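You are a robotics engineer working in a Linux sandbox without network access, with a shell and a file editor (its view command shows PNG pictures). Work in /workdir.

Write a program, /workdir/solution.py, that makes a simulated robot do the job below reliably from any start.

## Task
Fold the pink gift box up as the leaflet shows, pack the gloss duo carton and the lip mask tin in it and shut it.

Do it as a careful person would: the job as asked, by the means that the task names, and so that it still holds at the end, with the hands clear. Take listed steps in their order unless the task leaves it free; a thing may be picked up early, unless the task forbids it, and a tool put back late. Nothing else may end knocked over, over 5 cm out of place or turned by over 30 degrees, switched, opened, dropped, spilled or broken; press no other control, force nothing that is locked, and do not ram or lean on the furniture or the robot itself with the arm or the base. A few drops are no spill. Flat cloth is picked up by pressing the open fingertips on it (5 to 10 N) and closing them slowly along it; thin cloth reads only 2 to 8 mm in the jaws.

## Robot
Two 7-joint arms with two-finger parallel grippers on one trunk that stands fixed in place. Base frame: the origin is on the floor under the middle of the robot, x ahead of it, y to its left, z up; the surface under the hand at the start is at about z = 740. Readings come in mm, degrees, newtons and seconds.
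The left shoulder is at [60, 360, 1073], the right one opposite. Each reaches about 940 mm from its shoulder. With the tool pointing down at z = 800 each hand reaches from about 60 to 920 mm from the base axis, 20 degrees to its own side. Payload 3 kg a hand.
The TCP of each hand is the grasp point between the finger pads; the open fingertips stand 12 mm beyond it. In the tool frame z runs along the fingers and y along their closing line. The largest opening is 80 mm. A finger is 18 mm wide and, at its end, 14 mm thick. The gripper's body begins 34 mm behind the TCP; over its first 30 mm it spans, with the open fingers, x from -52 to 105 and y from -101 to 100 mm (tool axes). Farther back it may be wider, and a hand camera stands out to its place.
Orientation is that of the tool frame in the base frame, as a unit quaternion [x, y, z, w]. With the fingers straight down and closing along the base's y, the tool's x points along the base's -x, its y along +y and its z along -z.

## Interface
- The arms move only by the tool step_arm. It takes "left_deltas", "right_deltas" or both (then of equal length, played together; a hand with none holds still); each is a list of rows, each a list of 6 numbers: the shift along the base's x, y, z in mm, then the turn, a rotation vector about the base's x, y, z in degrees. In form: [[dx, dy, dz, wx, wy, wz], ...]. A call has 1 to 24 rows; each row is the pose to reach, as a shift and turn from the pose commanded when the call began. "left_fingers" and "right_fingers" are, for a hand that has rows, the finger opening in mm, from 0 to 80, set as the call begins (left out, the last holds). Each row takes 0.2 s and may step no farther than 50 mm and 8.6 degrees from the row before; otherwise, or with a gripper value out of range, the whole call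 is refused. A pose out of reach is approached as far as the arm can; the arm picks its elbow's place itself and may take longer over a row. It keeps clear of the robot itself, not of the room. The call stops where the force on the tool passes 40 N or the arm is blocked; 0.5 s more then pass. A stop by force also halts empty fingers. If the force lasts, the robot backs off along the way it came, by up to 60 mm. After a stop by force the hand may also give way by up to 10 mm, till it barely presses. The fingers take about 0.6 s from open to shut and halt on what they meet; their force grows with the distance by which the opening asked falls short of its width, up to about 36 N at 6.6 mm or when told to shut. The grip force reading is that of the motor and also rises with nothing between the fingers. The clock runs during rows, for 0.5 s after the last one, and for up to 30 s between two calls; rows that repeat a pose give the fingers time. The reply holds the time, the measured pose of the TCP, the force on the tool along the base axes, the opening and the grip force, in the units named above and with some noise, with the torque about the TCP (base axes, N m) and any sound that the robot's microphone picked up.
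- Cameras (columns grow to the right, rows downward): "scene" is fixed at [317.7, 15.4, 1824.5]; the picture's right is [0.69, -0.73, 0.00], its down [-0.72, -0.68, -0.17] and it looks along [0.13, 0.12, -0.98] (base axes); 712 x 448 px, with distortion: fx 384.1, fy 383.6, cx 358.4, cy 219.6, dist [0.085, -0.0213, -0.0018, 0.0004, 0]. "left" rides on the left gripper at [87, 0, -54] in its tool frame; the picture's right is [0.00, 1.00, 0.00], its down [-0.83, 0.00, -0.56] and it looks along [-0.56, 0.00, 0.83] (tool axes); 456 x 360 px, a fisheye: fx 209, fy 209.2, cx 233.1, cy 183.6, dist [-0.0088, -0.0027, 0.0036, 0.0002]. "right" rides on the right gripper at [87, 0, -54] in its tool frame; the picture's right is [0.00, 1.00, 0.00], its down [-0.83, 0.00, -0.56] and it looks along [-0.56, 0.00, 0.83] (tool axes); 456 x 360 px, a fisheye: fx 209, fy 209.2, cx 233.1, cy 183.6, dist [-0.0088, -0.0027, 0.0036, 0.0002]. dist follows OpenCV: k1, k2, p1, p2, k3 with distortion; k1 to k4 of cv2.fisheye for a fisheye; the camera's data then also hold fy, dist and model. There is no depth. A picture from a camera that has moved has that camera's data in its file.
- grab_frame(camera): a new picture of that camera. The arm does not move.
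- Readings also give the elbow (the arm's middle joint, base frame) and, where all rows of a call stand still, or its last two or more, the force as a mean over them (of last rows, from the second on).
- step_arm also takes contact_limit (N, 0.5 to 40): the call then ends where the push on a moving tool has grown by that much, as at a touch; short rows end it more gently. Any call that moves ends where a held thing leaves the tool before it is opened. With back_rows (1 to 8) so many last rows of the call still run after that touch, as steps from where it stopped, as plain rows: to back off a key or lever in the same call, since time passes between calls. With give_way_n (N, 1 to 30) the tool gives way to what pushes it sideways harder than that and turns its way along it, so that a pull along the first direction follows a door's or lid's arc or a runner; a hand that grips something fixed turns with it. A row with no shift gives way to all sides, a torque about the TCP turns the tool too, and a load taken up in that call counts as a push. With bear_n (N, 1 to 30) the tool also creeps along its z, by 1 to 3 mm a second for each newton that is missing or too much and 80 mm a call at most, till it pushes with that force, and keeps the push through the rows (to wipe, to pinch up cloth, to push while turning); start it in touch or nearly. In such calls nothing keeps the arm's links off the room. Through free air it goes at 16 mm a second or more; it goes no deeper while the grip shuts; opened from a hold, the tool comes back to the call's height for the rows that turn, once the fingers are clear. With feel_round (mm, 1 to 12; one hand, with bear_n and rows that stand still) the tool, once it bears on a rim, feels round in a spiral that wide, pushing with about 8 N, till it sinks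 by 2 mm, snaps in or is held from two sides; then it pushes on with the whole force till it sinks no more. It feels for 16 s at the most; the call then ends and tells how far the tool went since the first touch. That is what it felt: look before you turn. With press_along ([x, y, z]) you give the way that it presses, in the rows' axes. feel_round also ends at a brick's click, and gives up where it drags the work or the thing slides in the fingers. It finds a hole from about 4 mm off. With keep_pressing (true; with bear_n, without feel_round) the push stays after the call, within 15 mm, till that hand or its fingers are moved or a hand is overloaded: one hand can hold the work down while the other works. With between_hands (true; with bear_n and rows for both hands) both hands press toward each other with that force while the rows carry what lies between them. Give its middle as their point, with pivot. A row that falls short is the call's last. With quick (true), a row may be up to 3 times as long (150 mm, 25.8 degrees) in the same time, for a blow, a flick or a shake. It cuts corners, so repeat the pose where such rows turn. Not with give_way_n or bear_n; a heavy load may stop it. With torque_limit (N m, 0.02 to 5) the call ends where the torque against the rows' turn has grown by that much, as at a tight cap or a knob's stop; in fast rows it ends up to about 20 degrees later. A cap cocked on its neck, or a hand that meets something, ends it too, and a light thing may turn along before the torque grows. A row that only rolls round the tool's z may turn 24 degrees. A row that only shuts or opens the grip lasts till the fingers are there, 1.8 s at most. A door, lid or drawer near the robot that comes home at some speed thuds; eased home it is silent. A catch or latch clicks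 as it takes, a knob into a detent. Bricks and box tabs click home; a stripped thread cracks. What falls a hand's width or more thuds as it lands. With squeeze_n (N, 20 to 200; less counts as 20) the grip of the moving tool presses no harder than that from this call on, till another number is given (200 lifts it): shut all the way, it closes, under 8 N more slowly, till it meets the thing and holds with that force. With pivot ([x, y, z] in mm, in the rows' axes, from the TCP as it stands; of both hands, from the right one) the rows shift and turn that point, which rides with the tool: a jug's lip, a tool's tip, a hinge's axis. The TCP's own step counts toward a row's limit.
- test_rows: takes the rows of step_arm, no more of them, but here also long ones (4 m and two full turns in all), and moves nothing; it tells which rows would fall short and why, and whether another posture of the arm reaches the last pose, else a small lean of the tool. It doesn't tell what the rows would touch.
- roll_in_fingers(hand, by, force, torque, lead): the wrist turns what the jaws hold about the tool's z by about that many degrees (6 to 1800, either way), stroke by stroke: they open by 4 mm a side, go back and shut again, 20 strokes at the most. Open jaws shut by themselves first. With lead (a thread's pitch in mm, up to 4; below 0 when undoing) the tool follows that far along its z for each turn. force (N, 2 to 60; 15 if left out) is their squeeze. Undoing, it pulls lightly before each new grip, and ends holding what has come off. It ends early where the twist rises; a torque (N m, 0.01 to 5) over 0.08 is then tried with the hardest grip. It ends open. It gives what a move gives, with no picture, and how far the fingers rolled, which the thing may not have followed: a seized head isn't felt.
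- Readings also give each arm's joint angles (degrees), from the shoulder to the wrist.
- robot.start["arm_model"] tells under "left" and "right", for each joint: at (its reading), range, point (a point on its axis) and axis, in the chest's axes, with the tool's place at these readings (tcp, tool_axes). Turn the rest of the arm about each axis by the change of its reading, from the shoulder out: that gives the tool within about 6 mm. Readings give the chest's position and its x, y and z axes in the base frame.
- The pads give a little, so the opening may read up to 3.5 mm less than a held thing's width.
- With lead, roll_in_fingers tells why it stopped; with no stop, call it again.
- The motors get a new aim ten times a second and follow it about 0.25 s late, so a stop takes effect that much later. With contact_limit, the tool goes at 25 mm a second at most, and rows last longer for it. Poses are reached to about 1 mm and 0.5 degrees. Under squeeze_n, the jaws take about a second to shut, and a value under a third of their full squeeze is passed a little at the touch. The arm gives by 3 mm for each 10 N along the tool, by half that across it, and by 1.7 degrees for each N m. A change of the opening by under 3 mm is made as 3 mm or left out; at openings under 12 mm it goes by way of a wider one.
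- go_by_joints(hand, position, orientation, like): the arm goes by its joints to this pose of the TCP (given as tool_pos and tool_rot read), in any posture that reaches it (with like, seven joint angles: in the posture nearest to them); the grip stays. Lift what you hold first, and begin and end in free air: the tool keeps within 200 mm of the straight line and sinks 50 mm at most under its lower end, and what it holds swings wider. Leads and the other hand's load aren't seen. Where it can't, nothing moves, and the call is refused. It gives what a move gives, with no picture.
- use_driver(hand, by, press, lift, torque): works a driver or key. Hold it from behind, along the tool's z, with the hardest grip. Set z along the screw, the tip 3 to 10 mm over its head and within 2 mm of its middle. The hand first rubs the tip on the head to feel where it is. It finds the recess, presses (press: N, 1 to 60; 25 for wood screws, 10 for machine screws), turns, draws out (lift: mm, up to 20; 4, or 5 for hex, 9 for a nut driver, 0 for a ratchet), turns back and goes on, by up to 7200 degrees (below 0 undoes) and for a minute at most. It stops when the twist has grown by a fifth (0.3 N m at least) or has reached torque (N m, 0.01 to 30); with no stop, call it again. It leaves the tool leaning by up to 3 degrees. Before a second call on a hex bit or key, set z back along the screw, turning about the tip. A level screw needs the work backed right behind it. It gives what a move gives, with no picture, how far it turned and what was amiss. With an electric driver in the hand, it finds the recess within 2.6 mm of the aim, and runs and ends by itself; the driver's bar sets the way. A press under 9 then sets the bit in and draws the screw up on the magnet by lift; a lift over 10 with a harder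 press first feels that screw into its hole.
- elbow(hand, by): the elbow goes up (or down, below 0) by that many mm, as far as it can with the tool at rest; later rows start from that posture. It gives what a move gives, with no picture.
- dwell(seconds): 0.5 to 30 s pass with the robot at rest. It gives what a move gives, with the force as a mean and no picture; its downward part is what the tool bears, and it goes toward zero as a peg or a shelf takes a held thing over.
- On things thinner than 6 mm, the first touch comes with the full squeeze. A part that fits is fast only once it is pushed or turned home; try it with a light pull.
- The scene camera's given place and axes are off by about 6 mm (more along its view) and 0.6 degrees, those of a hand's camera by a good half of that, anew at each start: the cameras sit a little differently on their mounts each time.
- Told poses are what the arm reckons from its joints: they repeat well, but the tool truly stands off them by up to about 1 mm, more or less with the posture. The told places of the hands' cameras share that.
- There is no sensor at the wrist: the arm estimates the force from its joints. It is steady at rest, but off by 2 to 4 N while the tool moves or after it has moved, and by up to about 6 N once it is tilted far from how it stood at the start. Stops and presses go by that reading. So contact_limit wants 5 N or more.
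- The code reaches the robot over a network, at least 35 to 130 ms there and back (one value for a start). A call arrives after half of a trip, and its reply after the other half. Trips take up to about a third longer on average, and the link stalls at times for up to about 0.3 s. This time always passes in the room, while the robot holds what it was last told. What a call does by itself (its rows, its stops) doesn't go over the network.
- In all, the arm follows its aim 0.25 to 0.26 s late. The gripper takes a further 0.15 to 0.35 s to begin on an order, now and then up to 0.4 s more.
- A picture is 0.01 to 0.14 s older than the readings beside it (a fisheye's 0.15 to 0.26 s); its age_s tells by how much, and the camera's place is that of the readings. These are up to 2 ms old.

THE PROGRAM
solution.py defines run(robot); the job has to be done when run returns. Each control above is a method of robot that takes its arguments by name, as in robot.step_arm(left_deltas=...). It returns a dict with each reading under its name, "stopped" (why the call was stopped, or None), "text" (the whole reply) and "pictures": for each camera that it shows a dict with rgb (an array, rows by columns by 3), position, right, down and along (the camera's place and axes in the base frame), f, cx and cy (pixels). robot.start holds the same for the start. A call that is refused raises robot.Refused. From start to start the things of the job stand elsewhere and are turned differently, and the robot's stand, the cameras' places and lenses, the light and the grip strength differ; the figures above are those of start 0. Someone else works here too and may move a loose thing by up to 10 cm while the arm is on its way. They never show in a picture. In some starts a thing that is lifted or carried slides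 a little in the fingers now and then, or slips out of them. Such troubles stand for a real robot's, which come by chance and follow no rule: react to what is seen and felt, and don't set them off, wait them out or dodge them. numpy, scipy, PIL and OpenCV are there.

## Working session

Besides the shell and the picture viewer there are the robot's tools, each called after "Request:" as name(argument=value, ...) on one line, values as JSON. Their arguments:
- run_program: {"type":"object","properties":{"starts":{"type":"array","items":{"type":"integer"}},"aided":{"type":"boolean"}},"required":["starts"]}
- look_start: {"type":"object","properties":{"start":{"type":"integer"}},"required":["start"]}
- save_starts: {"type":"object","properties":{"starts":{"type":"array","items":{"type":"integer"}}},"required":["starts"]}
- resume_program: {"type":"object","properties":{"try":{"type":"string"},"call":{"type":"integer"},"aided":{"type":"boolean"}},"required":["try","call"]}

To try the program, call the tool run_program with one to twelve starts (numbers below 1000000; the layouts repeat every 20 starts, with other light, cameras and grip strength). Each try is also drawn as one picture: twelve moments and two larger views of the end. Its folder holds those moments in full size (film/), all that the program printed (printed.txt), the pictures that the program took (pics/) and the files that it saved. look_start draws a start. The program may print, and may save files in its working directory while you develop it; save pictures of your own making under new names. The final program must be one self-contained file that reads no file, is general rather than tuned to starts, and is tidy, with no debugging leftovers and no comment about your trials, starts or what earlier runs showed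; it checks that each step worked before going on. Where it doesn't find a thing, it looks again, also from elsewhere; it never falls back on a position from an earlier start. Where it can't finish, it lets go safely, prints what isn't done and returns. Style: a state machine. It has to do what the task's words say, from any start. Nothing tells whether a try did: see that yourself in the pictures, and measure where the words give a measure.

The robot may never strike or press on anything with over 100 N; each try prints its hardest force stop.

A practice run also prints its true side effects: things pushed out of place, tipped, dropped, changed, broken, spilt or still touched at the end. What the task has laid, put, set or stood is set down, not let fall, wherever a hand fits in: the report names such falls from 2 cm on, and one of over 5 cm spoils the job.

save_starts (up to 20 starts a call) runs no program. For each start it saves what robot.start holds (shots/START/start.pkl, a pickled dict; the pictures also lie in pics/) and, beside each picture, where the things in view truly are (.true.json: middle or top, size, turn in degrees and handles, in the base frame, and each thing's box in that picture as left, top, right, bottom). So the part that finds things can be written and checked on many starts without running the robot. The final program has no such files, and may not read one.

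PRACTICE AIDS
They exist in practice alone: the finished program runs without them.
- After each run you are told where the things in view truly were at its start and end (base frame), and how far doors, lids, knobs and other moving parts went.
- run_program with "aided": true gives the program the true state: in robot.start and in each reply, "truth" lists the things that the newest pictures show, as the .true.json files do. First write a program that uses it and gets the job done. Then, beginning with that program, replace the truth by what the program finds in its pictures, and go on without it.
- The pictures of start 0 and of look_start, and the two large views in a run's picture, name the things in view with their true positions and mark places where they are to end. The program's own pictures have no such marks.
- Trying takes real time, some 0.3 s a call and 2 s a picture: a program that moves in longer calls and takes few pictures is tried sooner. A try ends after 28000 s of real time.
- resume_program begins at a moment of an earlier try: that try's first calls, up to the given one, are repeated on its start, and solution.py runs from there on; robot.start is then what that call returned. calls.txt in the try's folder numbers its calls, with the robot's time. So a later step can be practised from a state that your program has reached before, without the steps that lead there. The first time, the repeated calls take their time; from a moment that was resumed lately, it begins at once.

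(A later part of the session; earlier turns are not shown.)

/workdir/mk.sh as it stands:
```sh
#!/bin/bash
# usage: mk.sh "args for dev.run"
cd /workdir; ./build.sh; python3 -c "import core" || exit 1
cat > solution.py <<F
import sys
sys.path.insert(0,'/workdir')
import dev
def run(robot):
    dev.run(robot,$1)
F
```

```bash
cd /workdir && cat src/e_arms.py src/f_bench.py
```

```text
# ---------------------------------------------------------------- the arms

MOST_ROWS = 24
FINGERTIP = 12.0
CAMERA_PLACE, CAMERA_TILT = np.array([87.0, 0.0, -54.0]), 34.2

Pose = namedtuple("Pose", "position rotation")


def oriented(z, x):
    return Rotation.from_matrix(np.column_stack([x, np.cross(z, x), z]))


def camera_at(eye, ahead, tilt):
    """The tool pose that has the camera look down from the eye, tilted ahead, where the fingers are."""
    ahead, tilt = np.asarray(ahead, float), tilt - CAMERA_TILT
    rotation = oriented(ahead * sin(tilt) - UP * cos(tilt), -ahead * cos(tilt) - UP * sin(tilt))
    return Pose(eye - rotation.apply(CAMERA_PLACE), rotation)


def shifted(pose, shift):
    return Pose(pose.position + shift, pose.rotation)


def difference(start, goal):
    """The shift and the turn from one pose to another, as step_arm takes them."""
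    return np.r_[goal.position - start.position, (goal.rotation * start.rotation.inv()).as_rotvec(degrees=True)].tolist()


def rows_along(start, way, step, twist):
    rows = []
    for goal in way:
        shift, spin = np.reshape(difference(start, goal), (2, 3))
        count = math.ceil(max(1, np.linalg.norm(shift) / step, np.linalg.norm(spin) / twist))
        rows += [Pose(start.position + k * shift, Rotation.from_rotvec(k * spin, degrees=True) * start.rotation)
                 for k in np.linspace(0, 1, count + 1)[1:]]
        start = goal
    return rows


class Arms:
    """Moves the hands along lists of poses and keeps the latest readings."""

    def __init__(self, robot):
        self.robot, self.reply = robot, robot.start
        self.aims = {hand: self.pose(hand) for hand in HANDS}
        self.clicks = 0
        self.carrying = None

    def pose(self, hand):
        return Pose(np.array(self.reply[f"{hand}_tool_pos"], float), Rotation.from_quat(self.reply[f"{hand}_tool_rot"]))

    def opening(self, hand):
        return self.reply[f"{hand}_gripper_width"]

    def grips(self, hand):
        return self.opening(hand) > 1.5 and self.reply[f"{hand}_grasp_force"] > 6

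    def force(self, hand):
        return np.array(self.reply[f"{hand}_force"], float)

    def take_bearings(self, hands):
        """Reckon the next moves from where these hands stand."""
        self.aims.update({hand: self.pose(hand) for hand in hands})

    def picture(self, hand):
        return self.robot.grab_frame(camera=hand)["pictures"][hand]

    def call(self, control, **arguments):
        try:
            self.reply = getattr(self.robot, control)(**arguments)
        except self.robot.Refused as refusal:
            raise Trouble(f"{control} was refused: {refusal}") from refusal
        self.clicks += self.reply["text"].count("click")

    def move(self, ways, fingers=None, step=40, twist=7.5, settle=0, leeway=12, **options):
        """Play each hand's way, all together. Only a move with a contact_limit may end early, at a touch."""
        rows = {hand: rows_along(self.aims[hand], way, step, twist) for hand, way in ways.items()}
        count = max(map(len, rows.values())) + settle
        rows = {hand: (poses + poses[-1:] * count)[:count] for hand, poses in rows.items()}
        deltas = {f"{hand}_deltas": [difference(self.aims[hand], pose) for pose in poses[:MOST_ROWS]] for hand, poses in rows.items()}
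        self.call("step_arm", **deltas, **{f"{hand}_fingers": width for hand, width in (fingers or {}).items()}, **options)
        done, stop = min(count, MOST_ROWS), self.reply["stopped"]
        if stop:
            rows = {hand: rows.get(hand, [self.aims[hand]] * count) for hand in HANDS}
            self.take_bearings(HANDS)
            if "contact_limit" in options and "left the tool" not in stop:
                return
            if self.carrying or "left the tool" not in stop:
                raise Trouble(f"the arm {stop}")
            done = min(int(re.search(r"\d+", stop).group()), count) - 1
        else:
            self.aims.update({hand: poses[done - 1] for hand, poses in rows.items()})
            short = [hand for hand in rows if f"{hand} hand out of reach" in self.reply["text"]]
            self.take_bearings(rows if "bear_n" in options else short)
            if any(np.linalg.norm(self.aims[hand].position - rows[hand][done - 1].position) > leeway for hand in short):
                raise Trouble("a pose is out of reach")
        if done < count:
            self.move({hand: poses[done:] for hand, poses in rows.items()}, None, 45, 8, 0, leeway, **options)

    def touches(self, hand, pose, force, step):
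        """Feel toward a pose. Returns whether something was met on the way."""
        self.move({hand: [pose]}, step=step, settle=1, contact_limit=force)
        return bool(self.reply["stopped"])

    def set_fingers(self, hand, opening, settle=5):
        self.move({hand: [self.aims[hand]]}, {hand: opening}, settle=settle)
        return self.opening(hand)

    def lift(self, hand, height=80):
        self.move({hand: [shifted(self.aims[hand], UP * z) for z in (10, height)]})

    def wait(self, seconds):
        self.call("dwell", seconds=seconds)


# ---------------------------------------------------------------- looking at the box and handling it

Good = namedtuple("Good", "name find hand length width offset heading")
GOODS = (Good("gloss duo carton", find_carton, "left", CARTON_LENGTH, CARTON_WIDTH, 27, -90),
         Good("lip mask tin", find_tin, "right", TIN_WIDTH, TIN_WIDTH, 42, 0))
GRIP_HEIGHT = 5.0


class Bench:
    """What the robot knows of the table, and the hand movements that the job is made of."""

    def __init__(self, robot):
        self.arms = Arms(robot)
        self.mounts = {hand: np.zeros(6) for hand in HANDS}
        self.front, self.rear = HANDS
        self.box = Box(0, 0, 90)
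        self.station = None
        self.expected = {}
        self.places = {}

    def end_of(self, hand):
        return 1 if hand == self.front else -1

    def fingertips_at(self, point, along, camera_side, spot):
        axes = self.box.axes
        return Pose(self.box.world(point) - axes @ (spot + FINGERTIP * along), oriented(axes @ along, axes @ camera_side))

    def abreast(self, hand, point, lean=35, roll=0, top=-9, far=0):
        """Fingers side by side across the box, the hand leaning to its own end with the camera on top.

        The point is met by the spot of the fingertips that lies so far to the top and the far side."""
        end = self.end_of(hand)
        along, camera_side, across = turn((0, 1, 0), roll).apply(
            [(0, -end * sin(lean), -cos(lean)), (0, -end * cos(lean), sin(lean)), (1, 0, 0)])
        return self.fingertips_at(point, along, camera_side, top * camera_side + far * across)

    def in_line(self, point, lean=0, ahead=0):
        """One finger ahead of the other along the box, the hand leaning toward the front."""
        along, across = turn((1, 0, 0), -lean).apply([(0, 0, -1), (0, 1, 0)])
        return self.fingertips_at(point, along, np.array([-1.0, 0, 0]), ahead * across)

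    def way_to(self, hand, goal):
        """A way to the goal that passes over all of the box."""
        clear = TABLE_Z + self.box.height() + 65
        return [shifted(pose, UP * max(0, clear - pose.position[2])) for pose in (self.arms.aims[hand], goal)] + [goal]

    def look(self, hands=HANDS):
        state = {hand: (*self.arms.pose(hand), self.arms.opening(hand)) for hand in HANDS}
        return [View(hand, self.arms.picture(hand), state, self.mounts[hand]) for hand in hands]

    def track(self, views, expected=None):
        """Bring the box's pose and the expected folds up to date. Returns how far the box has moved."""
        before, found = self.box, follow_box(self.box, views, expected or {})
        if not found:
            raise Trouble("the box is not to be made out")
        self.box = found
        return found.offset_from(before).max()

    def confirm(self, hands, expected=None):
        """Look from where these hands are, to make sure that the box is still about where it was."""
        if self.track(self.look(hands), expected) > 15:
            raise Trouble("the box has moved")

    def inspect(self):
        """Look at the box from above with both hands and measure the folds that were being worked on."""
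        folds = {**self.box.folds, **self.expected}
        eyes = {self.front: 100 if folds["top"] > 45 > folds["front"] + 25 else 170, self.rear: -400 if folds["back"] > 20 else -240}
        ways = {hand: self.way_to(hand, camera_at(self.box.world((30, v, 260)), self.end_of(hand) * self.box.axes[:, 1], -11))
                for hand, v in eyes.items()}
        self.arms.move(ways, dict.fromkeys(HANDS, 80), settle=1, leeway=150)
        self.track(self.look(), self.expected)
        self.expected = {}

    def hover(self, goals, fingers):
        """Bring hands to their goals over the box, and see that it has not moved meanwhile."""
        self.arms.move({hand: [goal] for hand, goal in goals.items()}, fingers, settle=2)
        self.arms.take_bearings(goals)
        self.confirm(list(goals))

    def press(self, hand, pose_at, force):
        """Bear down with this force on what lies at height 0 of pose_at(height)."""
        self.arms.move({hand: [pose_at(5)]})
        idle, height = self.arms.force(hand)[2], 0.7 - force / 6
        for _ in range(5):
            self.arms.move({hand: [pose_at(height)]}, step=3, settle=1)
            missing = force - (self.arms.force(hand)[2] - idle)
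            if missing < 2.5:
                return
            height -= max(0.7, missing / 5)
        raise Trouble("the hand finds nothing to bear on")

    def hold(self, hand, u, v, force=24, lean=42, opening=60):
        """Keep a flat part of the card down on the table with the fingertips."""
        def pose_at(height):
            return self.abreast(hand, (u, v, 2 * HALF_CARD + height), lean)

        self.hover({hand: pose_at(75)}, {hand: opening})
        self.press(hand, pose_at, force)
        self.confirm([hand])

    def drag(self):
        """Slide the box to its station under the fingertips of both hands."""
        marks = {self.front: -140, self.rear: -290} if self.box.height() > 10 else {self.front: 60, self.rear: -180}

        def fingertips(hand, box, height):
            outward = self.end_of(hand) * self.station.axes[:, 1]
            along, camera_side = -outward * sin(20) - UP * cos(20), -outward * cos(20) + UP * sin(20)
            point = box.world((0, marks[hand], 2 * HALF_CARD + height))
            return Pose(point - FINGERTIP * along + 9 * camera_side, oriented(along, camera_side))

        self.hover({hand: fingertips(hand, self.box, 70) for hand in HANDS}, dict.fromkeys(HANDS, 0))
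        self.arms.move({hand: [fingertips(hand, self.box, height) for height in (6, 0)] for hand in HANDS}, step=20)
        change = self.station.pose - self.box.pose
        change[2] = wrap(change[2])
        steps = np.linspace(0, 1, 2 + int(np.linalg.norm(change * (1, 1, 3)) / 4))
        between = [Box(*(self.box.pose + k * change), self.box.folds) for k in np.r_[0, 0, steps]]
        self.arms.move({hand: [fingertips(hand, box, 0) for box in between] for hand in HANDS}, bear_n=8, press_along=[0, 0, -1])
        self.box = between[-1]

    def break_flanks(self, flanks, v, hinge, length):
        """Push in on the edges of flat flanks and lift them, which breaks their creases.

        Two opposite flanks are pushed against each other, a single one against a holding hand."""
        def along(stops):
            return {hand: [self.abreast(hand, (e * u, v + e * apart, z), 35, e * roll, far=e * 40) for u, z, roll, apart in stops]
                    for hand, e in pushers.items()}

        arms, edge = self.arms, hinge + length
        pushers = {self.front if e == FAR else self.rear: e for _, e in flanks}
        for holder in set(HANDS) - set(pushers):
            self.hold(holder, self.end_of(holder) * 62, v + self.end_of(holder) * 10, 28, 35, 0)
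        self.hover({hand: way[0] for hand, way in along([(edge + 13, 100, 3, 60)]).items()}, dict.fromkeys(pushers, 80))
        arms.move(along([(edge + 9, 8, 3, 10)]))
        arms.move(along([(edge + 5, -1, 3, 10)]), step=2, settle=1)
        arms.move(along([(edge - 7, -1.5, 3, 10), (edge - 7, -1.5, 3, 10), (edge - 9, 4, -2, 10)]), step=1.5, settle=2)
        arms.move(along([(hinge - 11 + length * cos(a), length * sin(a), -2, 10) for a in range(10, 45, 5)]), step=5, settle=1)
        arms.move(along([(edge + 4, length * sin(40), 0, 10), (edge + 10, 70, 0, 40)]), step=10)

    def fold_over(self, hand, pose_at, hinge, length, slope, angle):
        """Get a finger under a raised panel, stand it up and hold it past upright so that it sets.

        pose_at(x, z) puts the finger's pad at x, measured outward, and height z."""
        reach, rising = length - 11, []
        for a in range(20, 91, 10):
            z = min(max(5, length * sin(a) - 10), reach)
            slant = (length * sin(a) - z) * math.tan(math.radians(min(slope, 90 - a)))
            rising.append(pose_at(hinge + length * cos(a) - slant - 2 + 4 * sin(a), z))
        over = [pose_at(hinge + reach * cos(a) + 2 * sin(a), reach * sin(a) + 2 - 2 * cos(a)) for a in np.linspace(100, angle, 6)]
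        self.arms.move({hand: [pose_at(hinge + length + 10, 75)]}, {hand: 60})
        self.arms.move({hand: [pose_at(hinge + length + 8, 5)]})
        self.arms.move({hand: rising}, step=5, settle=1)
        self.arms.move({hand: over}, step=8)
        self.arms.wait(4)
        self.arms.move({hand: over[::-1] + [pose_at(hinge + 10, reach), pose_at(hinge + 24, reach)]}, step=8)
        self.arms.move({hand: [pose_at(hinge + 24, 75)]}, step=20)

    def fold_flank(self, e, v, hinge, length, angle):
        self.fold_over(self.rear, lambda u, z: self.abreast(self.rear, (e * u, v, z), 35, e * 12, far=e * 30),
                       hinge, length, 12, angle)

    def fold_ear(self, hand, e, angle):
        """Sweep the shut fingers round a corner of the floor, so that the ear there turns inward."""
        def pose_at(a, z=30, off=16):
            point = e * (90 - 38 * sin(a) + off * cos(a)), self.end_of(hand) * (EAR_HINGE + 38 * cos(a) + off * sin(a)), z
            return self.abreast(hand, point, 30, top=0)

        over = [pose_at(a) for a in np.linspace(100, angle, 6)]
        self.arms.move({hand: [pose_at(0, 90, 30), pose_at(0, 30, 30)]}, {hand: 0})
        self.arms.move({hand: [pose_at(a) for a in range(0, 91, 10)] + over}, step=10)
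        self.arms.wait(4)
        self.arms.move({hand: over[::-1] + [pose_at(90), pose_at(80), pose_at(70), pose_at(70, 90)]}, step=15)

    def straighten_side(self, hand, e):
        stops = (124, 75), (124, 32), (105, 32), (119, 32), (119, 75)
        way = [self.abreast(hand, (e * u, self.end_of(hand) * 50, z), 30, top=0) for u, z in stops]
        self.arms.move({hand: way[:2]}, {hand: 0})
        self.arms.move({hand: way[2:3]}, step=6, settle=1)
        self.arms.move({hand: way[3:]}, step=15)

    def tray_grip(self, angle):
        """The front hand's pose on the front wall when the tray's rear is tipped up by this angle."""
        return self.in_line((0, END_HINGE - 3.5 + 28 * sin(angle), 28 + min(angle, 1)), angle)

    def grip_tray(self):
        self.hover({self.front: self.in_line((0, 78, 100))}, {self.front: 40})
        self.arms.move({self.front: [self.tray_grip(0)]}, step=15)
        if not 4 < self.arms.set_fingers(self.front, 0) < 16:
            raise Trouble("the front wall is not between the fingers")

    def draw_tray(self):
        """Draw the box to its station by its front wall."""
        self.grip_tray()
        self.box.pose = self.station.pose.copy()
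        self.arms.move({self.front: [shifted(self.arms.aims[self.front], UP), self.tray_grip(2)]}, step=15, twist=2)
        self.arms.move({self.front: [self.tray_grip(0)]})
        self.arms.set_fingers(self.front, 40)

    def slip_under_lid(self, u, v, opening):
        """Tip the tray up by its front wall, slide the rear fingers under the lid's end and set it down."""
        arms, front, rear = self.arms, self.front, self.rear
        self.grip_tray()
        arms.move({front: [self.tray_grip(7)]}, twist=2)
        nose = [self.abreast(rear, (u, *point), 42, top=9) for point in ((-336, 100), (-336, 15), (v, 14))]
        arms.move({rear: nose[:2]}, {rear: opening}, step=25)
        blocked = not arms.grips(front) or arms.touches(rear, nose[2], 8, step=5)
        arms.move({front: [self.tray_grip(0)]}, twist=2)
        if blocked:
            raise Trouble("the fingers do not get under the lid")

    def under_lid(self, angle):
        """The rear fingers under the lid while it swings up with the back wall."""
        point = 0, -END_HINGE - 185 * cos(angle) - HALF_CARD * sin(angle), 185 * sin(angle) - max(0, 14 - angle / 3)
        return self.abreast(self.rear, point, min(60, 42 + angle / 2), top=9)

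    def over_good(self, place, height):
        """Fingers down, astride a good that lies along the place's heading with its underside at this height."""
        return Pose(np.r_[place.centre, TABLE_Z + height + GRIP_HEIGHT + FINGERTIP],
                    oriented(-UP, (-cos(place.heading), -sin(place.heading), 0)))

    def find_good(self, good):
        """Look for a good from over where it was last seen, then from farther up and around."""
        arms, hand = self.arms, good.hand
        last = self.places.get(good.name, np.array([500.0, 350.0 if hand == "left" else -300.0]))
        for dx, dy, z in ((-60, 0, 240), (-80, 60, 400), (-80, -120, 420), (-20, 150, 420)):
            goal = camera_at(np.r_[last + (dx, dy), TABLE_Z + z], (1, 0, 0), 25)
            arms.move({hand: self.way_to(hand, goal)}, {hand: 80}, settle=1, leeway=150)
            place = good.find(self.look([hand])[0])
            if place:
                self.places[good.name] = place.centre
                return place
        raise Trouble(f"the {good.name} is not to be seen")

    def pick(self, good, place):
        arms, hand = self.arms, good.hand
        for _ in range(4):
            aim = Place(place.centre, place.heading or 0)
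            arms.move({hand: [self.over_good(aim, 70)]}, {hand: 80}, settle=1)
            place = good.find(self.look([hand])[0])
            if not place:
                raise Trouble(f"the {good.name} is no longer under the hand")
            self.places[good.name] = place.centre
            if np.linalg.norm(place.centre - aim.centre) < 10:
                break
        place = Place(place.centre, aim.heading + wrap((place.heading or 0) - aim.heading, 180))
        arms.move({hand: [self.over_good(place, 25)]}, step=15)
        if arms.touches(hand, self.over_good(place, 0), 10, step=5):
            raise Trouble(f"the fingers do not pass round the {good.name}")
        if abs(arms.set_fingers(hand, 0, settle=8) - good.width + 2) > 5:
            raise Trouble(f"the {good.name} is not between the fingers")
        arms.carrying = good
        arms.move({hand: [shifted(arms.aims[hand], UP * 14)]}, step=6)

    def carry(self, good, stops):
        """Carry the held good through stops, each a place and the height of its underside."""
        for place, height in stops:
            try:
                self.arms.move({good.hand: [self.over_good(place, height)]}, step=25, twist=6)
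            finally:
                self.places[good.name] = self.arms.pose(good.hand).position[:2]
            if not self.arms.grips(good.hand):
                raise Trouble(f"the {good.name} has slipped out")

    def set_down(self, good, floor=0):
        """Lower the held good till it stands on something, and let it go."""
        arms, hand = self.arms, good.hand
        position, rotation = arms.aims[hand]
        arms.carrying = None
        if arms.grips(hand):
            arms.touches(hand, Pose(np.r_[position[:2], TABLE_Z + floor + GRIP_HEIGHT + FINGERTIP - 2], rotation), 6, step=4)
        arms.set_fingers(hand, good.width + 9)
        arms.lift(hand, 90)

    def let_go(self):
        """Put down what is carried, open what grips, and back both hands out along their fingers."""
        arms = self.arms
        arms.take_bearings(HANDS)
        if arms.carrying:
            self.set_down(arms.carrying)
        for hand in filter(arms.grips, HANDS):
            arms.set_fingers(hand, min(80, arms.opening(hand) + 25))
        arms.move({hand: [shifted(aim, aim.rotation.apply((0, 0, -50)))] for hand, aim in arms.aims.items()}, step=10, leeway=60)
```

```bash
cd /workdir && cat src/g_job.py dev.py
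```

```text
# ---------------------------------------------------------------- the job

EDGE_MARGIN = 158.0
LEAFLET_MARGIN = 212.0
WORKROOM = 335.0
SURVEYS = ((370, 290, -250), (300, 150, -380), (440, 420, -120), (330, 330, -200))
MOST_TRIES = 4


class Job(Bench):
    """The state machine. Each state sees whether its step is done; if so it names the next state,
    if not it does the step, looks at the result and names itself."""

    def __init__(self, robot):
        super().__init__(robot)
        self.step = self.survey
        self.tries = Counter()
        self.locked = False
        self.packed = []

    def begin(self, step, expected=(), most=MOST_TRIES):
        """Count a try at a step, and note which folds it should change. Returns the number of earlier tries."""
        self.step, self.expected = step, dict(expected)
        self.tries[step.__name__] += 1
        if self.tries[step.__name__] > most:
            raise GiveUp(f"it did not come about in {most} tries")
        return self.tries[step.__name__] - 1

    def survey(self):
        """Find the blank, the goods and the free part of the table, and set the cameras right on the blank."""
        x, *ys = SURVEYS[self.begin(self.survey)]
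        self.arms.move({hand: [camera_at((x, y, TABLE_Z + 440), (1, 0, 0), 15)] for hand, y in zip(HANDS, ys)},
                       dict.fromkeys(HANDS, 0), settle=2, leeway=150)
        views = self.look()
        edge, self.box = find_table_edge(views), Box(500, 0, 90)
        if edge is None or find_box(self.box, views) < 0.35:
            raise Trouble("the table's edge or the blank is not to be seen")
        for good in GOODS:
            place = good.find(views[HANDS.index(good.hand)])
            if place:
                self.places[good.name] = place.centre
        x, y, _ = self.box.world((0, (INNER_EDGE + FLAP_EDGE) / 2, 0))
        for eyes in ([((max(x - 150, 360), y + e * 180), (1, 0, 0), 25) for e in (1, -1)],
                     [((x + 30, y + e * 250), (0, e, 0), -11) for e in (1, -1)]):
            self.arms.move({hand: [camera_at((*eye, TABLE_Z + 265), ahead, tilt)] for hand, (eye, ahead, tilt) in zip(HANDS, eyes)},
                           dict.fromkeys(HANDS, 80), settle=2, leeway=150)
            views += self.look()
        if refine(self.box, views, reaches=(10, 6, 3, 2.5, 2.5), mounts=self.mounts) < 0.85:
            raise Trouble("the pictures of the blank do not agree")
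        self.choose_station(edge, find_leaflet_foot(views, edge[:, 0].mean() + 290))
        return self.clear_goods

    def choose_station(self, edge, foot):
        """Where the blank is best folded: square to the table, clear of the robot and of the leaflet."""
        facing = 1 if self.box.axes[1, 1] > 0 else -1
        self.front, self.rear = HANDS[::facing]
        nearest = edge[abs(edge[:, 1]) < 300, 0].max() + EDGE_MARGIN
        farthest = nearest if foot is None else foot[abs(foot[:, 1]) < 200, 0].min(initial=np.inf) - LEAFLET_MARGIN
        self.station = Box(max(nearest, min(farthest, 520)), 30 * facing, 90 * facing)

    def clear_goods(self):
        """Set the goods out of the room that the hands need."""
        self.begin(self.clear_goods, most=8)
        for good in GOODS:
            place = self.find_good(good)
            end, v = self.end_of(good.hand), self.station.local(np.r_[place.centre, TABLE_Z])[1]
            if end * v < WORKROOM + good.width / 2 + (good.length - good.width) / 2 * abs(sin(place.heading or 0)):
                spot = self.station.world((15, end * (WORKROOM + good.width / 2 + 15), 0))
                self.pick(good, place)
                self.carry(good, [(Place(spot[:2], 0), 14)])
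                self.set_down(good)
                return self.clear_goods
        self.inspect()
        return self.at_station(self.start_sides)

    def at_station(self, step, shift=(0, 0)):
        """Go on with a step once the box is at its station, which moves by the shift."""
        self.station.pose[:2] = self.station.world((*shift, 0))[:2]
        self.step = step
        return self.move_box

    def move_box(self):
        if (self.box.offset_from(self.station) < (8, 15)).all():
            self.tries["move_box"] = 0
            return self.step
        self.tries["move_box"] += 1
        if self.tries["move_box"] > 2 * MOST_TRIES:
            raise GiveUp("the box does not follow the fingers")
        if self.locked:
            self.draw_tray()
        else:
            self.drag()
        self.inspect()
        return self.move_box

    def start_sides(self):
        flat = self.box.short_of(10, SIDES)
        if not flat:
            return self.fold_sides
        self.begin(self.start_sides, dict.fromkeys(flat, 20))
        self.break_flanks(flat, 0, 91, 46)
        self.inspect()
        return self.start_sides

    def fold_sides(self):
        low = self.box.short_of(76, SIDES)
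        if not low:
            return self.fold_back_ears
        again = self.begin(self.fold_sides, dict.fromkeys(low, 83))
        self.hold(self.front, 0, 114, 18)
        for _, e in low[::-1]:
            self.fold_flank(e, 10, 91, 46, 157 + 5 * again)
        self.inspect()
        return self.fold_sides

    def fold_ears(self, step, ears, hand, holder):
        again = self.begin(step, dict.fromkeys(ears + SIDES, 85))
        self.hold(holder, 0, 114 if holder == self.front else -122)
        for _, e in ears:
            self.fold_ear(hand, e, 155 + 5 * again)
            self.straighten_side(hand, e)
        self.inspect()
        return step

    def fold_back_ears(self):
        ears = self.box.short_of(70, BACK_EARS)
        return self.fold_ears(self.fold_back_ears, ears, self.rear, self.front) if ears else self.fold_front_ears

    def fold_front_ears(self):
        ears = self.box.short_of(70, FRONT_EARS)
        return self.fold_ears(self.fold_front_ears, ears, self.front, self.rear) if ears else self.start_roll

    def start_roll(self):
        """Break the crease at the front wall's top by pushing in on the blank's end and lifting it."""
        def pad(v, z, lean):
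            return self.in_line((0, v, z), lean, ahead=20)

        if self.box.folds["top"] > 9:
            return self.crease_roll
        again = self.begin(self.start_roll, {"front": 0, "top": 17, "inner": 3})
        arms, front, edge = self.arms, self.front, 178
        self.hold(self.rear, 0, -122)
        arms.move({front: [pad(edge + 10, 80, 5), pad(edge + 8, 8, 5)]}, {front: 40})
        arms.move({front: [pad(edge + 5, -1, 5)]}, step=2, settle=1)
        arms.move({front: [pad(edge - 5 - again, -1, 5)]}, step=1.5, settle=1)
        arms.move({front: [pad(edge - 6.3 - again, 3, 1)]}, step=1.5, settle=1)
        arms.move({front: [pad(123 - again + 48 * cos(a), 48 * sin(a), a / 3) for a in range(10, 56, 5)]}, step=5, settle=5)
        arms.move({front: [pad(edge + 4, 34, 18), pad(edge + 15, 80, 10)]}, step=10)
        self.inspect()
        return self.start_roll

    def crease_roll(self):
        """Fold the inner wall back over the front wall, so that it stays standing."""
        if self.box.folds["top"] > 62:
            return self.raise_front
        again = self.begin(self.crease_roll, {"front": 0, "top": 77, "inner": 4})
        self.hold(self.rear, 0, -122)
        self.fold_over(self.front, lambda v, z: self.in_line((0, v, z), 15, ahead=30), 129, 50, 15, 150 + 5 * again)
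        self.inspect()
        return self.crease_roll

    def raise_front(self):
        """Take the standing inner wall between the fingers and carry the front wall up by it."""
        def grip(front, inner, push=0, beyond=13):
            reach = 45 - push
            point = 0, END_HINGE + reach * cos(front) + beyond * cos(inner - 3), 1.5 + reach * sin(front) + beyond * sin(inner - 3)
            return self.in_line(point, 90 - inner)

        if self.box.folds["front"] > 30:
            return self.lock_front
        self.begin(self.raise_front, {"front": 44, "top": 65})
        arms, front = self.arms, self.front
        self.hold(self.rear, 0, -122)
        arms.move({front: [grip(0, 83, beyond=65)]}, {front: 50})
        arms.move({front: [grip(0, 83)]}, step=10)
        if arms.set_fingers(front, 0) > 8:
            raise Trouble("the fingers do not close on the inner wall")
        arms.move({front: [grip(0, 83, 7)]}, step=2, settle=1)
        arms.move({front: [grip(a, min(83 + a, 118), 7 - a / 15) for a in range(10, 100, 10)]}, step=4, twist=4)
        arms.wait(2)
        arms.set_fingers(front, 80)
        arms.move({front: [self.in_line((0, 90, 75), -15), self.in_line((0, 110, 110))]}, step=15)
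        self.inspect()
        return self.raise_front

    def lock_front(self):
        """Push the front wall upright, roll the inner wall over the ears and pinch its tabs home."""
        def pad(v, z, lean, opening):
            return self.in_line((0, v, z), lean, ahead=opening / 2)

        if self.locked:
            self.box.folds.update({"top": 83, "inner": 96, **dict.fromkeys(FRONT_EARS, 90)})
            return self.at_station(self.start_wings, (0, 140))
        self.begin(self.lock_front, {"front": 89, "top": 82, "inner": 97, **dict.fromkeys(SIDES, 89)})
        arms, front = self.arms, self.front
        self.hold(self.rear, 0, -122)
        arms.move({front: [pad(175, 90, 35, 50), pad(170, 32, 35, 50)]}, {front: 50}, step=20)
        arms.move({front: [pad(84, 32, 35, 50), pad(82, 33, 35, 50)]}, step=5, settle=1)
        arms.move({front: [pad(83, 34, 35, 42)]}, {front: 42}, settle=3)
        arms.move({front: [pad(83, 34, 3, 42), pad(83, 30, 0, 42), pad(83, 20, 0, 42)]}, step=3, twist=3, settle=1)
        arms.move({front: [self.in_line((0, 72, 20))]}, step=3)
        arms.set_fingers(front, 26)
        arms.move({front: [self.in_line((0, 71, 15)), self.in_line((0, 71, 7)), self.in_line((0, 73, 7))]}, step=2, settle=1)
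        pinched = arms.set_fingers(front, 0, settle=8)
        for lean in (8, 10, 12, 12):
            if pinched > 10.5:
                arms.move({front: [self.in_line((0, 73, 7), lean)]}, {front: 0}, twist=2, settle=2)
                arms.move({front: [self.in_line((0, 77, 7))]}, {front: 0}, twist=2, settle=2)
                pinched = arms.opening(front)
        arms.set_fingers(front, 40)
        self.inspect()
        self.locked = arms.clicks >= 2 and self.box.folds["front"] > 82
        return self.lock_front

    def start_wings(self):
        flat = self.box.short_of(10, WINGS)
        if not flat:
            return self.fold_wings
        self.begin(self.start_wings, dict.fromkeys(flat, 20))
        self.break_flanks(flat, -210, 87, 35)
        self.inspect()
        return self.start_wings

    def fold_wings(self):
        low = self.box.short_of(88, WINGS)
        if not low:
            return self.fold_flap
        again = self.begin(self.fold_wings, dict.fromkeys(low, 94))
        self.hold(self.front, 0, -150, 18, 33)
        for _, e in low[::-1]:
            self.fold_flank(e, -240, 87, 35, 172 + 3 * again)
        self.inspect()
        return self.fold_wings

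    def fold_flap(self):
        """Crease the flap no farther than upright: its spring is what will hold the lid shut."""
        def nose(v, z):
            return self.abreast(rear, (-30, v, z), 42, top=9)

        def on_lid(height):
            return self.abreast(front, (45, -195, 2 * HALF_CARD + height), 30)

        if self.box.folds["flap"] > 35:
            return self.at_station(self.raise_back, (55, 0))
        self.begin(self.fold_flap, {"back": 0, "lid": 0, "flap": 52})
        arms, front, rear = self.arms, self.front, self.rear
        self.slip_under_lid(-30, -304, 0)
        arms.set_fingers(front, 40)
        arms.lift(front)
        arms.move({front: [self.abreast(front, (45, -100, 110), 30), on_lid(70)]}, {front: 0})
        self.press(front, on_lid, 18)
        arms.move({rear: [nose(FLAP_HINGE + 5 - 26 * cos(a) - 2.5 * sin(a), 26 * sin(a)) for a in np.linspace(55, 105, 5)]}, step=5)
        arms.wait(4)
        arms.move({rear: [nose(-305, 26), nose(-320, 80)]}, step=8)
        self.inspect()
        return self.fold_flap

    def raise_back(self):
        if self.box.folds["back"] > 28:
            return self.pack
        self.begin(self.raise_back, {"back": 42, "lid": 0})
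        arms, front, rear = self.arms, self.front, self.rear
        self.slip_under_lid(0, -268, 40)
        arms.move({rear: [self.under_lid(a) for a in range(10, 101, 10)]}, step=15)
        arms.wait(5)
        arms.move({rear: [self.under_lid(a) for a in range(80, 29, -10)] + [self.abreast(rear, (0, -310, 80), 50, top=9)]}, step=20)
        arms.set_fingers(front, 40)
        self.inspect()
        return self.raise_back

    def pack(self):
        """Carry each good low over the table to the tray, lift it over the wall and set it down inside."""
        def stops(*points):
            across = wrap(self.box.pose[2] - 90, 180)
            return [(Place(self.box.world((u, v, 0))[:2], across + heading), height) for u, v, heading, height in points]

        waiting = [good for good in GOODS if good.name not in self.packed]
        if not waiting:
            return self.bend_lid
        self.begin(self.pack, most=10)
        good = waiting[0]
        place = self.find_good(good)
        if (abs(self.box.local(np.r_[place.centre, TABLE_Z])[:2]) < (SIDE_HINGE - 22, END_HINGE - 22)).all():
            self.packed.append(good.name)
            self.inspect()
            return self.pack
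        self.pick(good, place)
        spot = self.end_of(good.hand) * good.offset, -3, good.heading
        beside, watcher = ((spot[0], 162, good.heading), self.rear) if good.hand == self.front else ((-162, -3, 0), self.front)
        if good.hand == self.rear and self.box.local(np.r_[place.centre, TABLE_Z])[0] > -140:
            self.carry(good, stops((-162, -370, 0, 14)))
        self.carry(good, stops((*beside, 14)))
        self.confirm([watcher])
        self.carry(good, stops((*beside, WALL + 16), (*spot, WALL + 16), (*spot, 22)))
        self.set_down(good, 2 * HALF_CARD)
        return self.pack

    def steady_front(self):
        """Keep the tray down by the top of its front wall."""
        def pose_at(height):
            return self.abreast(self.front, (0, 80, WALL + 0.5 + height), 65)

        self.arms.move({self.front: [self.abreast(self.front, (0, 110, 130), 30)]}, {self.front: 60})
        self.hover({self.front: pose_at(40)}, {self.front: 60})
        self.press(self.front, pose_at, 14)

    def bend_lid(self):
        """Swing the back wall up against the ears and crease the lid over it."""
        def pushing(b):
            lean = 62 - b / 3
            off = HALF_CARD + 9 * abs(sin(lean - 90 + b))
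            return self.abreast(rear, (0, -END_HINGE + 130 * sin(b) - off * cos(b), WALL + 130 * cos(b) + off * sin(b)), lean, top=0)

        if self.box.folds["lid"] > 22:
            return self.shut_lid
        self.begin(self.bend_lid, {"back": 50, "lid": 36})
        arms, rear = self.arms, self.rear
        self.steady_front()
        arms.move({rear: [self.abreast(rear, (0, -340, 100), 50, top=9)]}, {rear: 40})
        arms.move({rear: [self.under_lid(a) for a in range(22, 96, 8)] + [pushing(b) for b in range(12, 67, 6)]}, step=15)
        arms.wait(3)
        arms.move({rear: [pushing(b) for b in (50, 35, 20, 5, -10)] + [self.abreast(rear, (0, -170, 200), 30)]}, step=20)
        self.inspect()
        return self.bend_lid

    def shut_lid(self):
        """Bring the lid down with one finger behind the back wall, while the other hand tucks the flap in."""
        def straddle(b):
            if b < 57:
                lean, reach = np.interp(b, [10, 45, 57], [55, 38, 41]), np.interp(b, [0, 20, 45, 57], [125, 115, 76, 71])
                off = HALF_CARD + 14 * max(0, sin(90 - b - lean))
                return self.in_line((0, -END_HINGE + reach * sin(b) - off * cos(b), WALL + reach * cos(b) + off * sin(b)), -lean, ahead=40)
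            gap = HALF_CARD - 3 * cos(b) + 12.5 * sin(b)
            return self.in_line((0, -84.5, 33), b - 90 - math.degrees(math.asin(gap / 80)), ahead=-40)

        def nose(v, z, lean=45):
            return self.abreast(front, (0, v, z), lean, top=9)

        if self.box.folds["back"] > 80 and self.box.folds["back"] + self.box.folds["lid"] > 172:
            return None
        self.begin(self.shut_lid, {"back": 88, "lid": 94, "flap": 85})
        arms, front, rear = self.arms, self.front, self.rear
        self.steady_front()
        arms.move({rear: [self.in_line((0, -260, 230), -30, ahead=40), self.in_line((0, -170, 210), -40, ahead=40),
                          self.in_line((0, -160, 165), -55, ahead=40)]}, {rear: 80})
        arms.move({rear: [straddle(b) for b in range(0, 46, 5)]}, step=12, settle=1)
        arms.move({rear: [straddle(b) for b in (50, 57, 62, 66)]}, step=8, settle=1)
        arms.move({front: [nose(76, 70, 65), nose(112, 74, 58), nose(112, 112), nose(92, 108)]}, step=12)
        arms.move({rear: [straddle(70)]}, step=5)
        arms.move({front: [nose(91, 93), nose(86, 82), nose(72, 77), nose(59, 74)]}, step=5, settle=1)
        arms.move({rear: [straddle(b) for b in (72, 75, 77, 79, 80)],
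                   front: [nose(60, 71), nose(61, 67), nose(62, 64), nose(63, 63), nose(63, 63)]}, step=15, settle=1)
        arms.move({front: [nose(80, 66), nose(110, 72), nose(130, 100)]}, step=10)
        arms.move({rear: [straddle(b) for b in (85, 90, 92)]}, step=3, settle=1)
        arms.wait(5)
        away = self.box.axes @ [0, -1, 0]
        arms.move({rear: [shifted(arms.aims[rear], 6 * away + 5 * UP), shifted(arms.aims[rear], 30 * away + 80 * UP)]}, step=15)
        self.inspect()
        return self.shut_lid

    def recover(self):
        """Let go, look at the box afresh, and take up the step that was cut short."""
        self.let_go()
        if not self.station:
            return self.survey
        self.inspect()
        if self.step == self.clear_goods or (self.box.offset_from(self.station) < (25, 45)).all():
            return self.step
        return self.move_box

    def enter(self, state):
        return state()

    def run(self, state=None):
        state, troubles = state or self.survey, 0
        while state:
            try:
                state = self.enter(state)
            except Trouble as trouble:
                print(f"Trouble at '{self.step.__name__}': {trouble}")
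                troubles += 1
                if troubles > 25:
                    raise GiveUp(str(trouble)) from trouble
                state = self.recover


def run(robot):
    job = Job(robot)
    try:
        job.run()
    except GiveUp as reason:
        print(f"Not done: '{job.step.__name__}' and the steps after it; {reason}")
        with suppress(Trouble):
            job.let_go()
"""development wrapper: logs truth beside the estimates, stores views and states"""
import pickle, numpy as np, time, traceback
import core as C
np.set_printoptions(precision=1, suppress=True, linewidth=200)
SHORT={'front':'F','top':'T','inner':'I','back':'B','lid':'L','flap':'P','side':'s','front ear':'fe','back ear':'be','wing':'w'}
def I(v): return '('+','.join(str(int(round(x))) for x in v)+')'
def short(c): return SHORT[c] if isinstance(c,str) else SHORT[c[0]]+('n' if c[1]<0 else 'f')
RANGE=np.array([[-164.0, 164.0], [-99.0, 99.0], [-164.0, 164.0], [6.0, 174.0], [-164.0, 164.0], [-33.0, 179.0], [-209.0, 119.0]])
OUT=[]
def say(*a):
    OUT.append(' '.join(map(str,a)))
    if ECHO: print(*a)
ECHO=True
class Proxy:
    def __init__(s,robot,n0=0):
        s.r=robot; s.n=n0; s.start=robot.start; s.Refused=robot.Refused; s.truth={}; s.note(robot.start); s.loud=False; s.last=robot.start; s.joints=[]; s.job=None
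    def note(s,r):
        for t in r.get('truth') or []: s.truth[t['name']]=t
    def __getattr__(s,name):
        f=getattr(s.r,name)
        def g(**k):
            r=f(**k); s.n+=1; s.note(r)
            if name!='grab_frame':
                for h in C.HANDS:
                    q=np.array(r[h+'_joint angles']); rg=RANGE; m=np.minimum(q-rg[:,0],rg[:,1]-q)
                    d=np.linalg.norm(np.subtract(r[h+'_tool_pos'],s.last[h+'_tool_pos'])); de=np.linalg.norm(np.subtract(r[h+'_elbow'],s.last[h+'_elbow']))
                    if (m.min()<3 and d>20) or de>d+150: say(f'   j{s.n} {h[0]}',I(q),f'm{m.min():.0f} elbow {de:.0f} tool {d:.0f}')
                    s.joints.append((s.n,h,q,r[h+'_tool_pos'],r[h+'_elbow'],r[h+'_force']))
                s.last=r
            ex=[l for l in r['text'].split('\n') if not l.startswith(('clock','left_','right_','chest','left joints allow','right joints allow','stops so far')) and 'as much as was asked' not in l]
            if name=='grab_frame': ex=[l for l in ex if 'heard' in l]
            if ex: say('   #',s.n,[l[:100].replace('; the commanded pose is now the me','') for l in ex])
            if s.loud and name!='grab_frame': s.job.status()
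            return r
        return g
def true_box(T):
    b=T['pink gift box']; box=C.Box(*b['centre'][:2],C.wrap(b['yaw']+270))
    far='left' if box.axes[1,1]>0 else 'right'; near='right' if far=='left' else 'left'
    for c in C.CREASES:
        if isinstance(c,str): n={'front':'front wall','top':'wall top','inner':'inner wall','back':'back wall','lid':'lid','flap':'lid flap'}[c]
        else: n=(far if c[1]>0 else near)+' '+{'wing':'lid wing'}.get(c[0],c[0])
        box.folds[c]=T.get('pink gift box '+n,{}).get('now',0.0)
    return box
class Dev(C.Job):
    watch=(); stop=None; log=None; loud=(); now=None
    def status(s):
        o=f'     {s.arms.robot.n}'
        r=s.arms.robot.last
        for h,t in ((s.front,'F'),(s.rear,'L')):
            if np.abs(np.subtract(r[h+'_tool_pos'],getattr(s,'_p'+h,0))).max()<0.7 and np.abs(np.subtract(r[h+'_force'],getattr(s,'_f'+h,0))).max()<3 and abs(r[h+'_gripper_width']-getattr(s,'_w'+h,0))<1: continue
            setattr(s,'_p'+h,r[h+'_tool_pos']); setattr(s,'_f'+h,r[h+'_force']); setattr(s,'_w'+h,r[h+'_gripper_width'])
            p=np.array(r[h+'_tool_pos'])+C.Rotation.from_quat(r[h+'_tool_rot']).apply([0,0,12])
            o+=f" {t} {I(s.box.local(p))} {I(np.array(r[h+'_force'])@s.box.axes)} w{r[h+'_gripper_width']:.0f} g{r[h+'_grasp_force']:.0f}"
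        if s.watch:
            P=s.arms.robot; P.grab_frame(camera=s.front); tb=true_box(P.truth); o+=' '+' '.join(f'{short(c)}={tb.folds[c]:.0f}' for c in s.watch)+f" {I(s.box.local(tb.origin)[:2])} t{P.truth['pink gift box']['tilt']}"
        say(o)
    def look(s,hands=C.HANDS):
        views=super().look(hands); P=s.arms.robot
        st={h:(s.arms.pose(h)[0],s.arms.pose(h)[1].as_quat(),s.arms.opening(h)) for h in C.HANDS}
        s.log.append(dict(n=P.n,state=s.now,before=(s.box.pose.copy(),dict(s.box.folds)),expected=None,creases=[],mounts=dict(s.mounts),views=[(v.hand,v.picture,st) for v in views],
            goods={g.name:P.truth.get(g.name) for g in C.GOODS}))
        return views
    def track(s,views,expected=None):
        P=s.arms.robot; aided='truth' in P.start; creases=list(expected or ()); rec=s.log[-1]; rec.update(expected=dict(expected or {}),creases=creases)
        if aided: tb=true_box(P.truth); rec['truth']=(tb.pose,tb.folds)
        t=time.process_time(); moved=super().track(views,expected); t=time.process_time()-t; rec['after']=(s.box.pose.copy(),dict(s.box.folds))
        slow=f' {t:.0f}s' if t>2.5 or (t>1 and not creases) else ''
        if aided:
            e=s.box.pose-tb.pose; e[2]=C.wrap(e[2])
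            if creases or abs(e).max()>2.5 or slow or moved>5: say(f'  {P.n} err{e} moved {moved:.0f}',' '.join(f'{short(c)}={s.box.folds[c]:.0f}/{tb.folds[c]:.0f}' for c in C.CREASES if c in creases or abs(tb.folds[c]-s.box.folds[c])>9)+slow)
        elif creases or moved>5 or slow: say(f'  {P.n} moved {moved:.0f}',' '.join(f'{short(c)}={s.box.folds[c]:.0f}' for c in creases)+slow)
        return moved
    def enter(s,state):
        P=s.arms.robot; new=s.now!=state.__name__; s.now=state.__name__; P.loud=s.now in s.loud
        if new: say(f"[{P.n}] t={s.arms.reply['clock']:.0f} {s.now}",I(s.box.pose))
        d={k:v for k,v in s.__dict__.items() if k not in('arms','log','stop','loud','saved','watch','step')}
        s.saved[P.n]=pickle.dumps((d,{h:(a[0],a[1].as_quat()) for h,a in s.arms.aims.items()},P.truth,s.arms.clicks,s.step.__name__))
        if s.now==s.stop: raise SystemExit
        try: return super().enter(state)
        except C.Trouble as e: say(f'!! {P.n} {s.now}: {str(e)[:110]}',[f.lineno for f in traceback.extract_tb(e.__traceback__)][2:]); s.status(); raise
def restore(job,P,src,n):
    d,aims,P.truth,job.arms.clicks,step=pickle.loads(pickle.load(open(f'/workdir/runs/{src}/states.pkl','rb'))[n])
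    job.__dict__.update(d); job.step=getattr(job,step); job.arms.aims={h:C.Pose(p,C.Rotation.from_quat(q)) for h,(p,q) in aims.items()}
def run(robot,stop=None,resume=None,loud=(),cls=Dev,state=None,watch=(),echo=True):
    global ECHO; ECHO=echo; OUT.clear()
    P=Proxy(robot,resume[1] if resume else 0); job=cls(P); P.job=job
    job.stop,job.loud,job.log,job.saved=stop,loud,[],{}
    first=None; job.watch=watch
    if resume:
        restore(job,P,*resume); first=getattr(job,state or job.now); job.now=None
    try: job.run(first); print('DONE',P.n)
    except SystemExit: pass
    except Exception as e: print(P.n,repr(e)[:200],[(f.name,f.lineno) for f in traceback.extract_tb(e.__traceback__)][-4:]); job.status()
    finally:
        pickle.dump(job.saved,open('states.pkl','wb')); pickle.dump(job.log,open('looks.pkl','wb')); pickle.dump(P.joints,open('joints.pkl','wb')); open('log.txt','w').write('\n'.join(OUT)+'\n')
```

```bash
cd /workdir && ./mk.sh "echo=False" && cat solution.py && cat looks.py dbg.py
```

```text
import sys
sys.path.insert(0,'/workdir')
import dev
def run(robot):
    dev.run(robot,echo=False)
import pickle,glob,numpy as np,cv2,sys
import core as C, dev
from dbg import overlay,tile
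from scipy.spatial.transform import Rotation
def load(pattern,pred=lambda r:True):
    for f in sorted(sum((glob.glob(f'runs/{p}*/looks.pkl') for p in pattern.split(',')),[])):
        for r in pickle.load(open(f,'rb')):
            r['run']=f.split('/')[1]
            if pred(r): yield r
def views(r):
    return [C.View(h,p,{a:(b[0],Rotation.from_quat(b[1]),b[2]) for a,b in st.items()},r['mounts'][h]) for h,p,st in r['views']]
def truth(r): return C.Box(*r['truth'][0],r['truth'][1])
def before(r): return C.Box(*r['before'][0],r['before'][1])
import pickle,numpy as np,cv2,math
import core as C
np.set_printoptions(precision=2,suppress=True,linewidth=200)
def mkview(d,hand,mount=None):
    o='left' if hand=='right' else 'right'
    return C.View(hand,d,{hand:(*d['tool'],d['w']),o:(*d['other'],d['wo'])},np.zeros(6) if mount is None else mount)
def overlay(box,view,s=2):
    im=cv2.resize(view.picture['rgb'][:,:,::-1],None,fx=s,fy=s,interpolation=cv2.INTER_CUBIC)
    for e in C.visible_edges(box.frames(),view,C.PANELS):
        for p,o in zip(e.pixels,e.open_behind):
            cv2.circle(im,tuple(int(round(x*16)) for x in (p+0.5)*s-0.5),16,(0,255,0) if o else (0,255,255),-1,cv2.LINE_AA,4)
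    return im[::-1,::-1].copy()
def tile(ims,cols):
    h=max(i.shape[0] for i in ims); w=max(i.shape[1] for i in ims)
    ims=[cv2.copyMakeBorder(i,0,h-i.shape[0],0,w-i.shape[1],cv2.BORDER_CONSTANT) for i in ims]
    while len(ims)%cols: ims.append(np.zeros_like(ims[0]))
    cv2.imwrite('/workdir/tmp/m.png',np.vstack([np.hstack(ims[j:j+cols]) for j in range(0,len(ims),cols)]))
```

Request:
run_program(starts=[15], aided=true)

```text
start 15: the program ran to its end; ended at 932 s after 489 calls; force stops 3, the hardest at 50 N; side effects: none; picture: runs/064_start15/film.png
truly, at the start (base frame, mm): pink gift box middle [426.0, 130.0, 741.0], turned -170.0 degrees; gloss duo carton middle [495.0, 460.0, 749.0], turned 48.0 degrees; pink gift box inside top [426.0, 129.0, 743.0], turned -170.0 degrees; lip mask tin middle [441.0, -269.0, 749.0], turned -71.0 degrees; pink gift box left lid wing middle [563.0, -55.0, 741.0], turned to 0.0 degrees (shut 90.0, open 0.0); pink gift box lid flap middle [476.0, -163.0, 741.0], turned to 0.0 degrees (shut 90.0, open 0.0); pink gift box lid middle [460.0, -70.0, 741.0], turned to 0.0 degrees (shut 90.0, open 0.0); pink gift box left back ear middle [555.0, 48.0, 741.0], turned to 0.0 degrees (shut 90.0, open 0.0); pink gift box left front ear middle [520.0, 255.0, 741.0], turned to -0.0 degrees (shut 90.0, open 0.0); pink gift box back wall middle [443.0, 28.0, 741.0], turned to -0.0 degrees (shut 90.0, open 0.0); gift box leaflet middle [746.0, 128.0, 873.0], turned -81.0 degrees; pink gift box inner wall middle [399.0, 284.0, 741.0], turned to 0.0 degrees (shut 90.0, open 0.0); pink gift box wall top middle [403.0, 259.0, 741.0], turned to -0.0 degrees (shut 90.0, open 0.0); pink gift box right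 lid wing middle [358.0, -90.0, 741.0], turned to 0.0 degrees (shut 90.0, open 0.0); pink gift box front wall middle [408.0, 233.0, 741.0], turned to -0.0 degrees (shut 90.0, open 0.0); pink gift box left side middle [538.0, 150.0, 741.0], turned to 0.0 degrees (shut 90.0, open 0.0)
truly, at the end (base frame, mm): pink gift box inside top [482.0, 170.0, 743.0], turned -180.0 degrees; pink gift box wall top middle [482.0, 250.0, 787.0], turned to 89.0 degrees (shut 90.0, open 0.0); pink gift box front wall middle [482.0, 254.0, 764.0], turned to 89.4 degrees (shut 90.0, open 0.0); pink gift box inner wall middle [482.0, 247.0, 764.0], turned to 91.3 degrees (shut 90.0, open 0.0); pink gift box lid flap middle [482.0, 243.0, 762.0], turned to 83.2 degrees (shut 90.0, open 0.0); pink gift box lid middle [482.0, 165.0, 783.0], turned to 94.9 degrees (shut 90.0, open 0.0); pink gift box left side middle [574.0, 172.0, 764.0], turned to 89.6 degrees (shut 90.0, open 0.0); pink gift box right side middle [390.0, 172.0, 764.0], turned to 89.6 degrees (shut 90.0, open 0.0); pink gift box right lid wing middle [395.0, 167.0, 766.0], turned to 88.4 degrees (shut 90.0, open 0.0); pink gift box back wall middle [482.0, 89.0, 764.0], turned to 87.3 degrees (shut 90.0, open 0.0); gift box leaflet middle [746.0, 128.0, 873.0], turned -81.0 degrees; dishtowel middle [674.0, 726.0, 759.0], its own corners [[647.0, 811.0, 743.0], [567.0, 653.0, 743.0], [762.0, 635.0, 743.0], [710.0, 862.0, 743.0]], 31% lying open
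truly, parts that move: pink gift box left lid wing turns from 90 (shut) to 0 (open) degrees: 0 at the start, 0 to 162.9 on the way, 93.7 at the end; pink gift box lid flap turns from 90 (shut) to 0 (open) degrees: 0 at the start, 0 to 91.2 on the way, 83.2 at the end; pink gift box lid turns from 90 (shut) to 0 (open) degrees: 0 at the start, -0.4 to 94.9 on the way, 94.9 at the end; pink gift box left back ear turns from 90 (shut) to 0 (open) degrees: 0 at the start, -19 to 153.8 on the way, 89.5 at the end; pink gift box left front ear turns from 90 (shut) to 0 (open) degrees: -0 at the start, -18.6 to 148.1 on the way, 89.6 at the end; pink gift box back wall turns from 90 (shut) to 0 (open) degrees: -0 at the start, -3.8 to 90.6 on the way, 87.3 at the end; pink gift box inner wall turns from 90 (shut) to 0 (open) degrees: 0 at the start, -2.6 to 108.7 on the way, 91.3 at the end; pink gift box wall top turns from 90 (shut) to 0 (open) degrees: -0 at the start, -0 to 134.5 on the way, 89 at the end
Trouble at 'fold_back_ears': the arm stopped in row 14 (right hand): the force on the tool passed its limit at 40 N (the readings are from after the stop); the commanded pose is now the measured one
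Trouble at 'fold_back_ears': the arm stopped in row 10 (right hand): the force on the tool passed its limit at 50 N (the readings are from after the stop) (hand on the other arm); the commanded pose is now the measured one
Trouble at 'fold_back_ears': the arm stopped in row 14 (left hand): the force on the tool passed its limit at 40 N (the readings are from after the stop); the commanded pose is now the measured one
Trouble at 'start_wings': the arm stopped in row 13 (left hand): the arm was blocked (hand on something outside); the commanded pose is now the measured one
Trouble at 'start_wings': the arm stopped in row 14 (left hand): the arm was blocked (hand on something outside); the commanded pose is now the measured one
DONE 489
```

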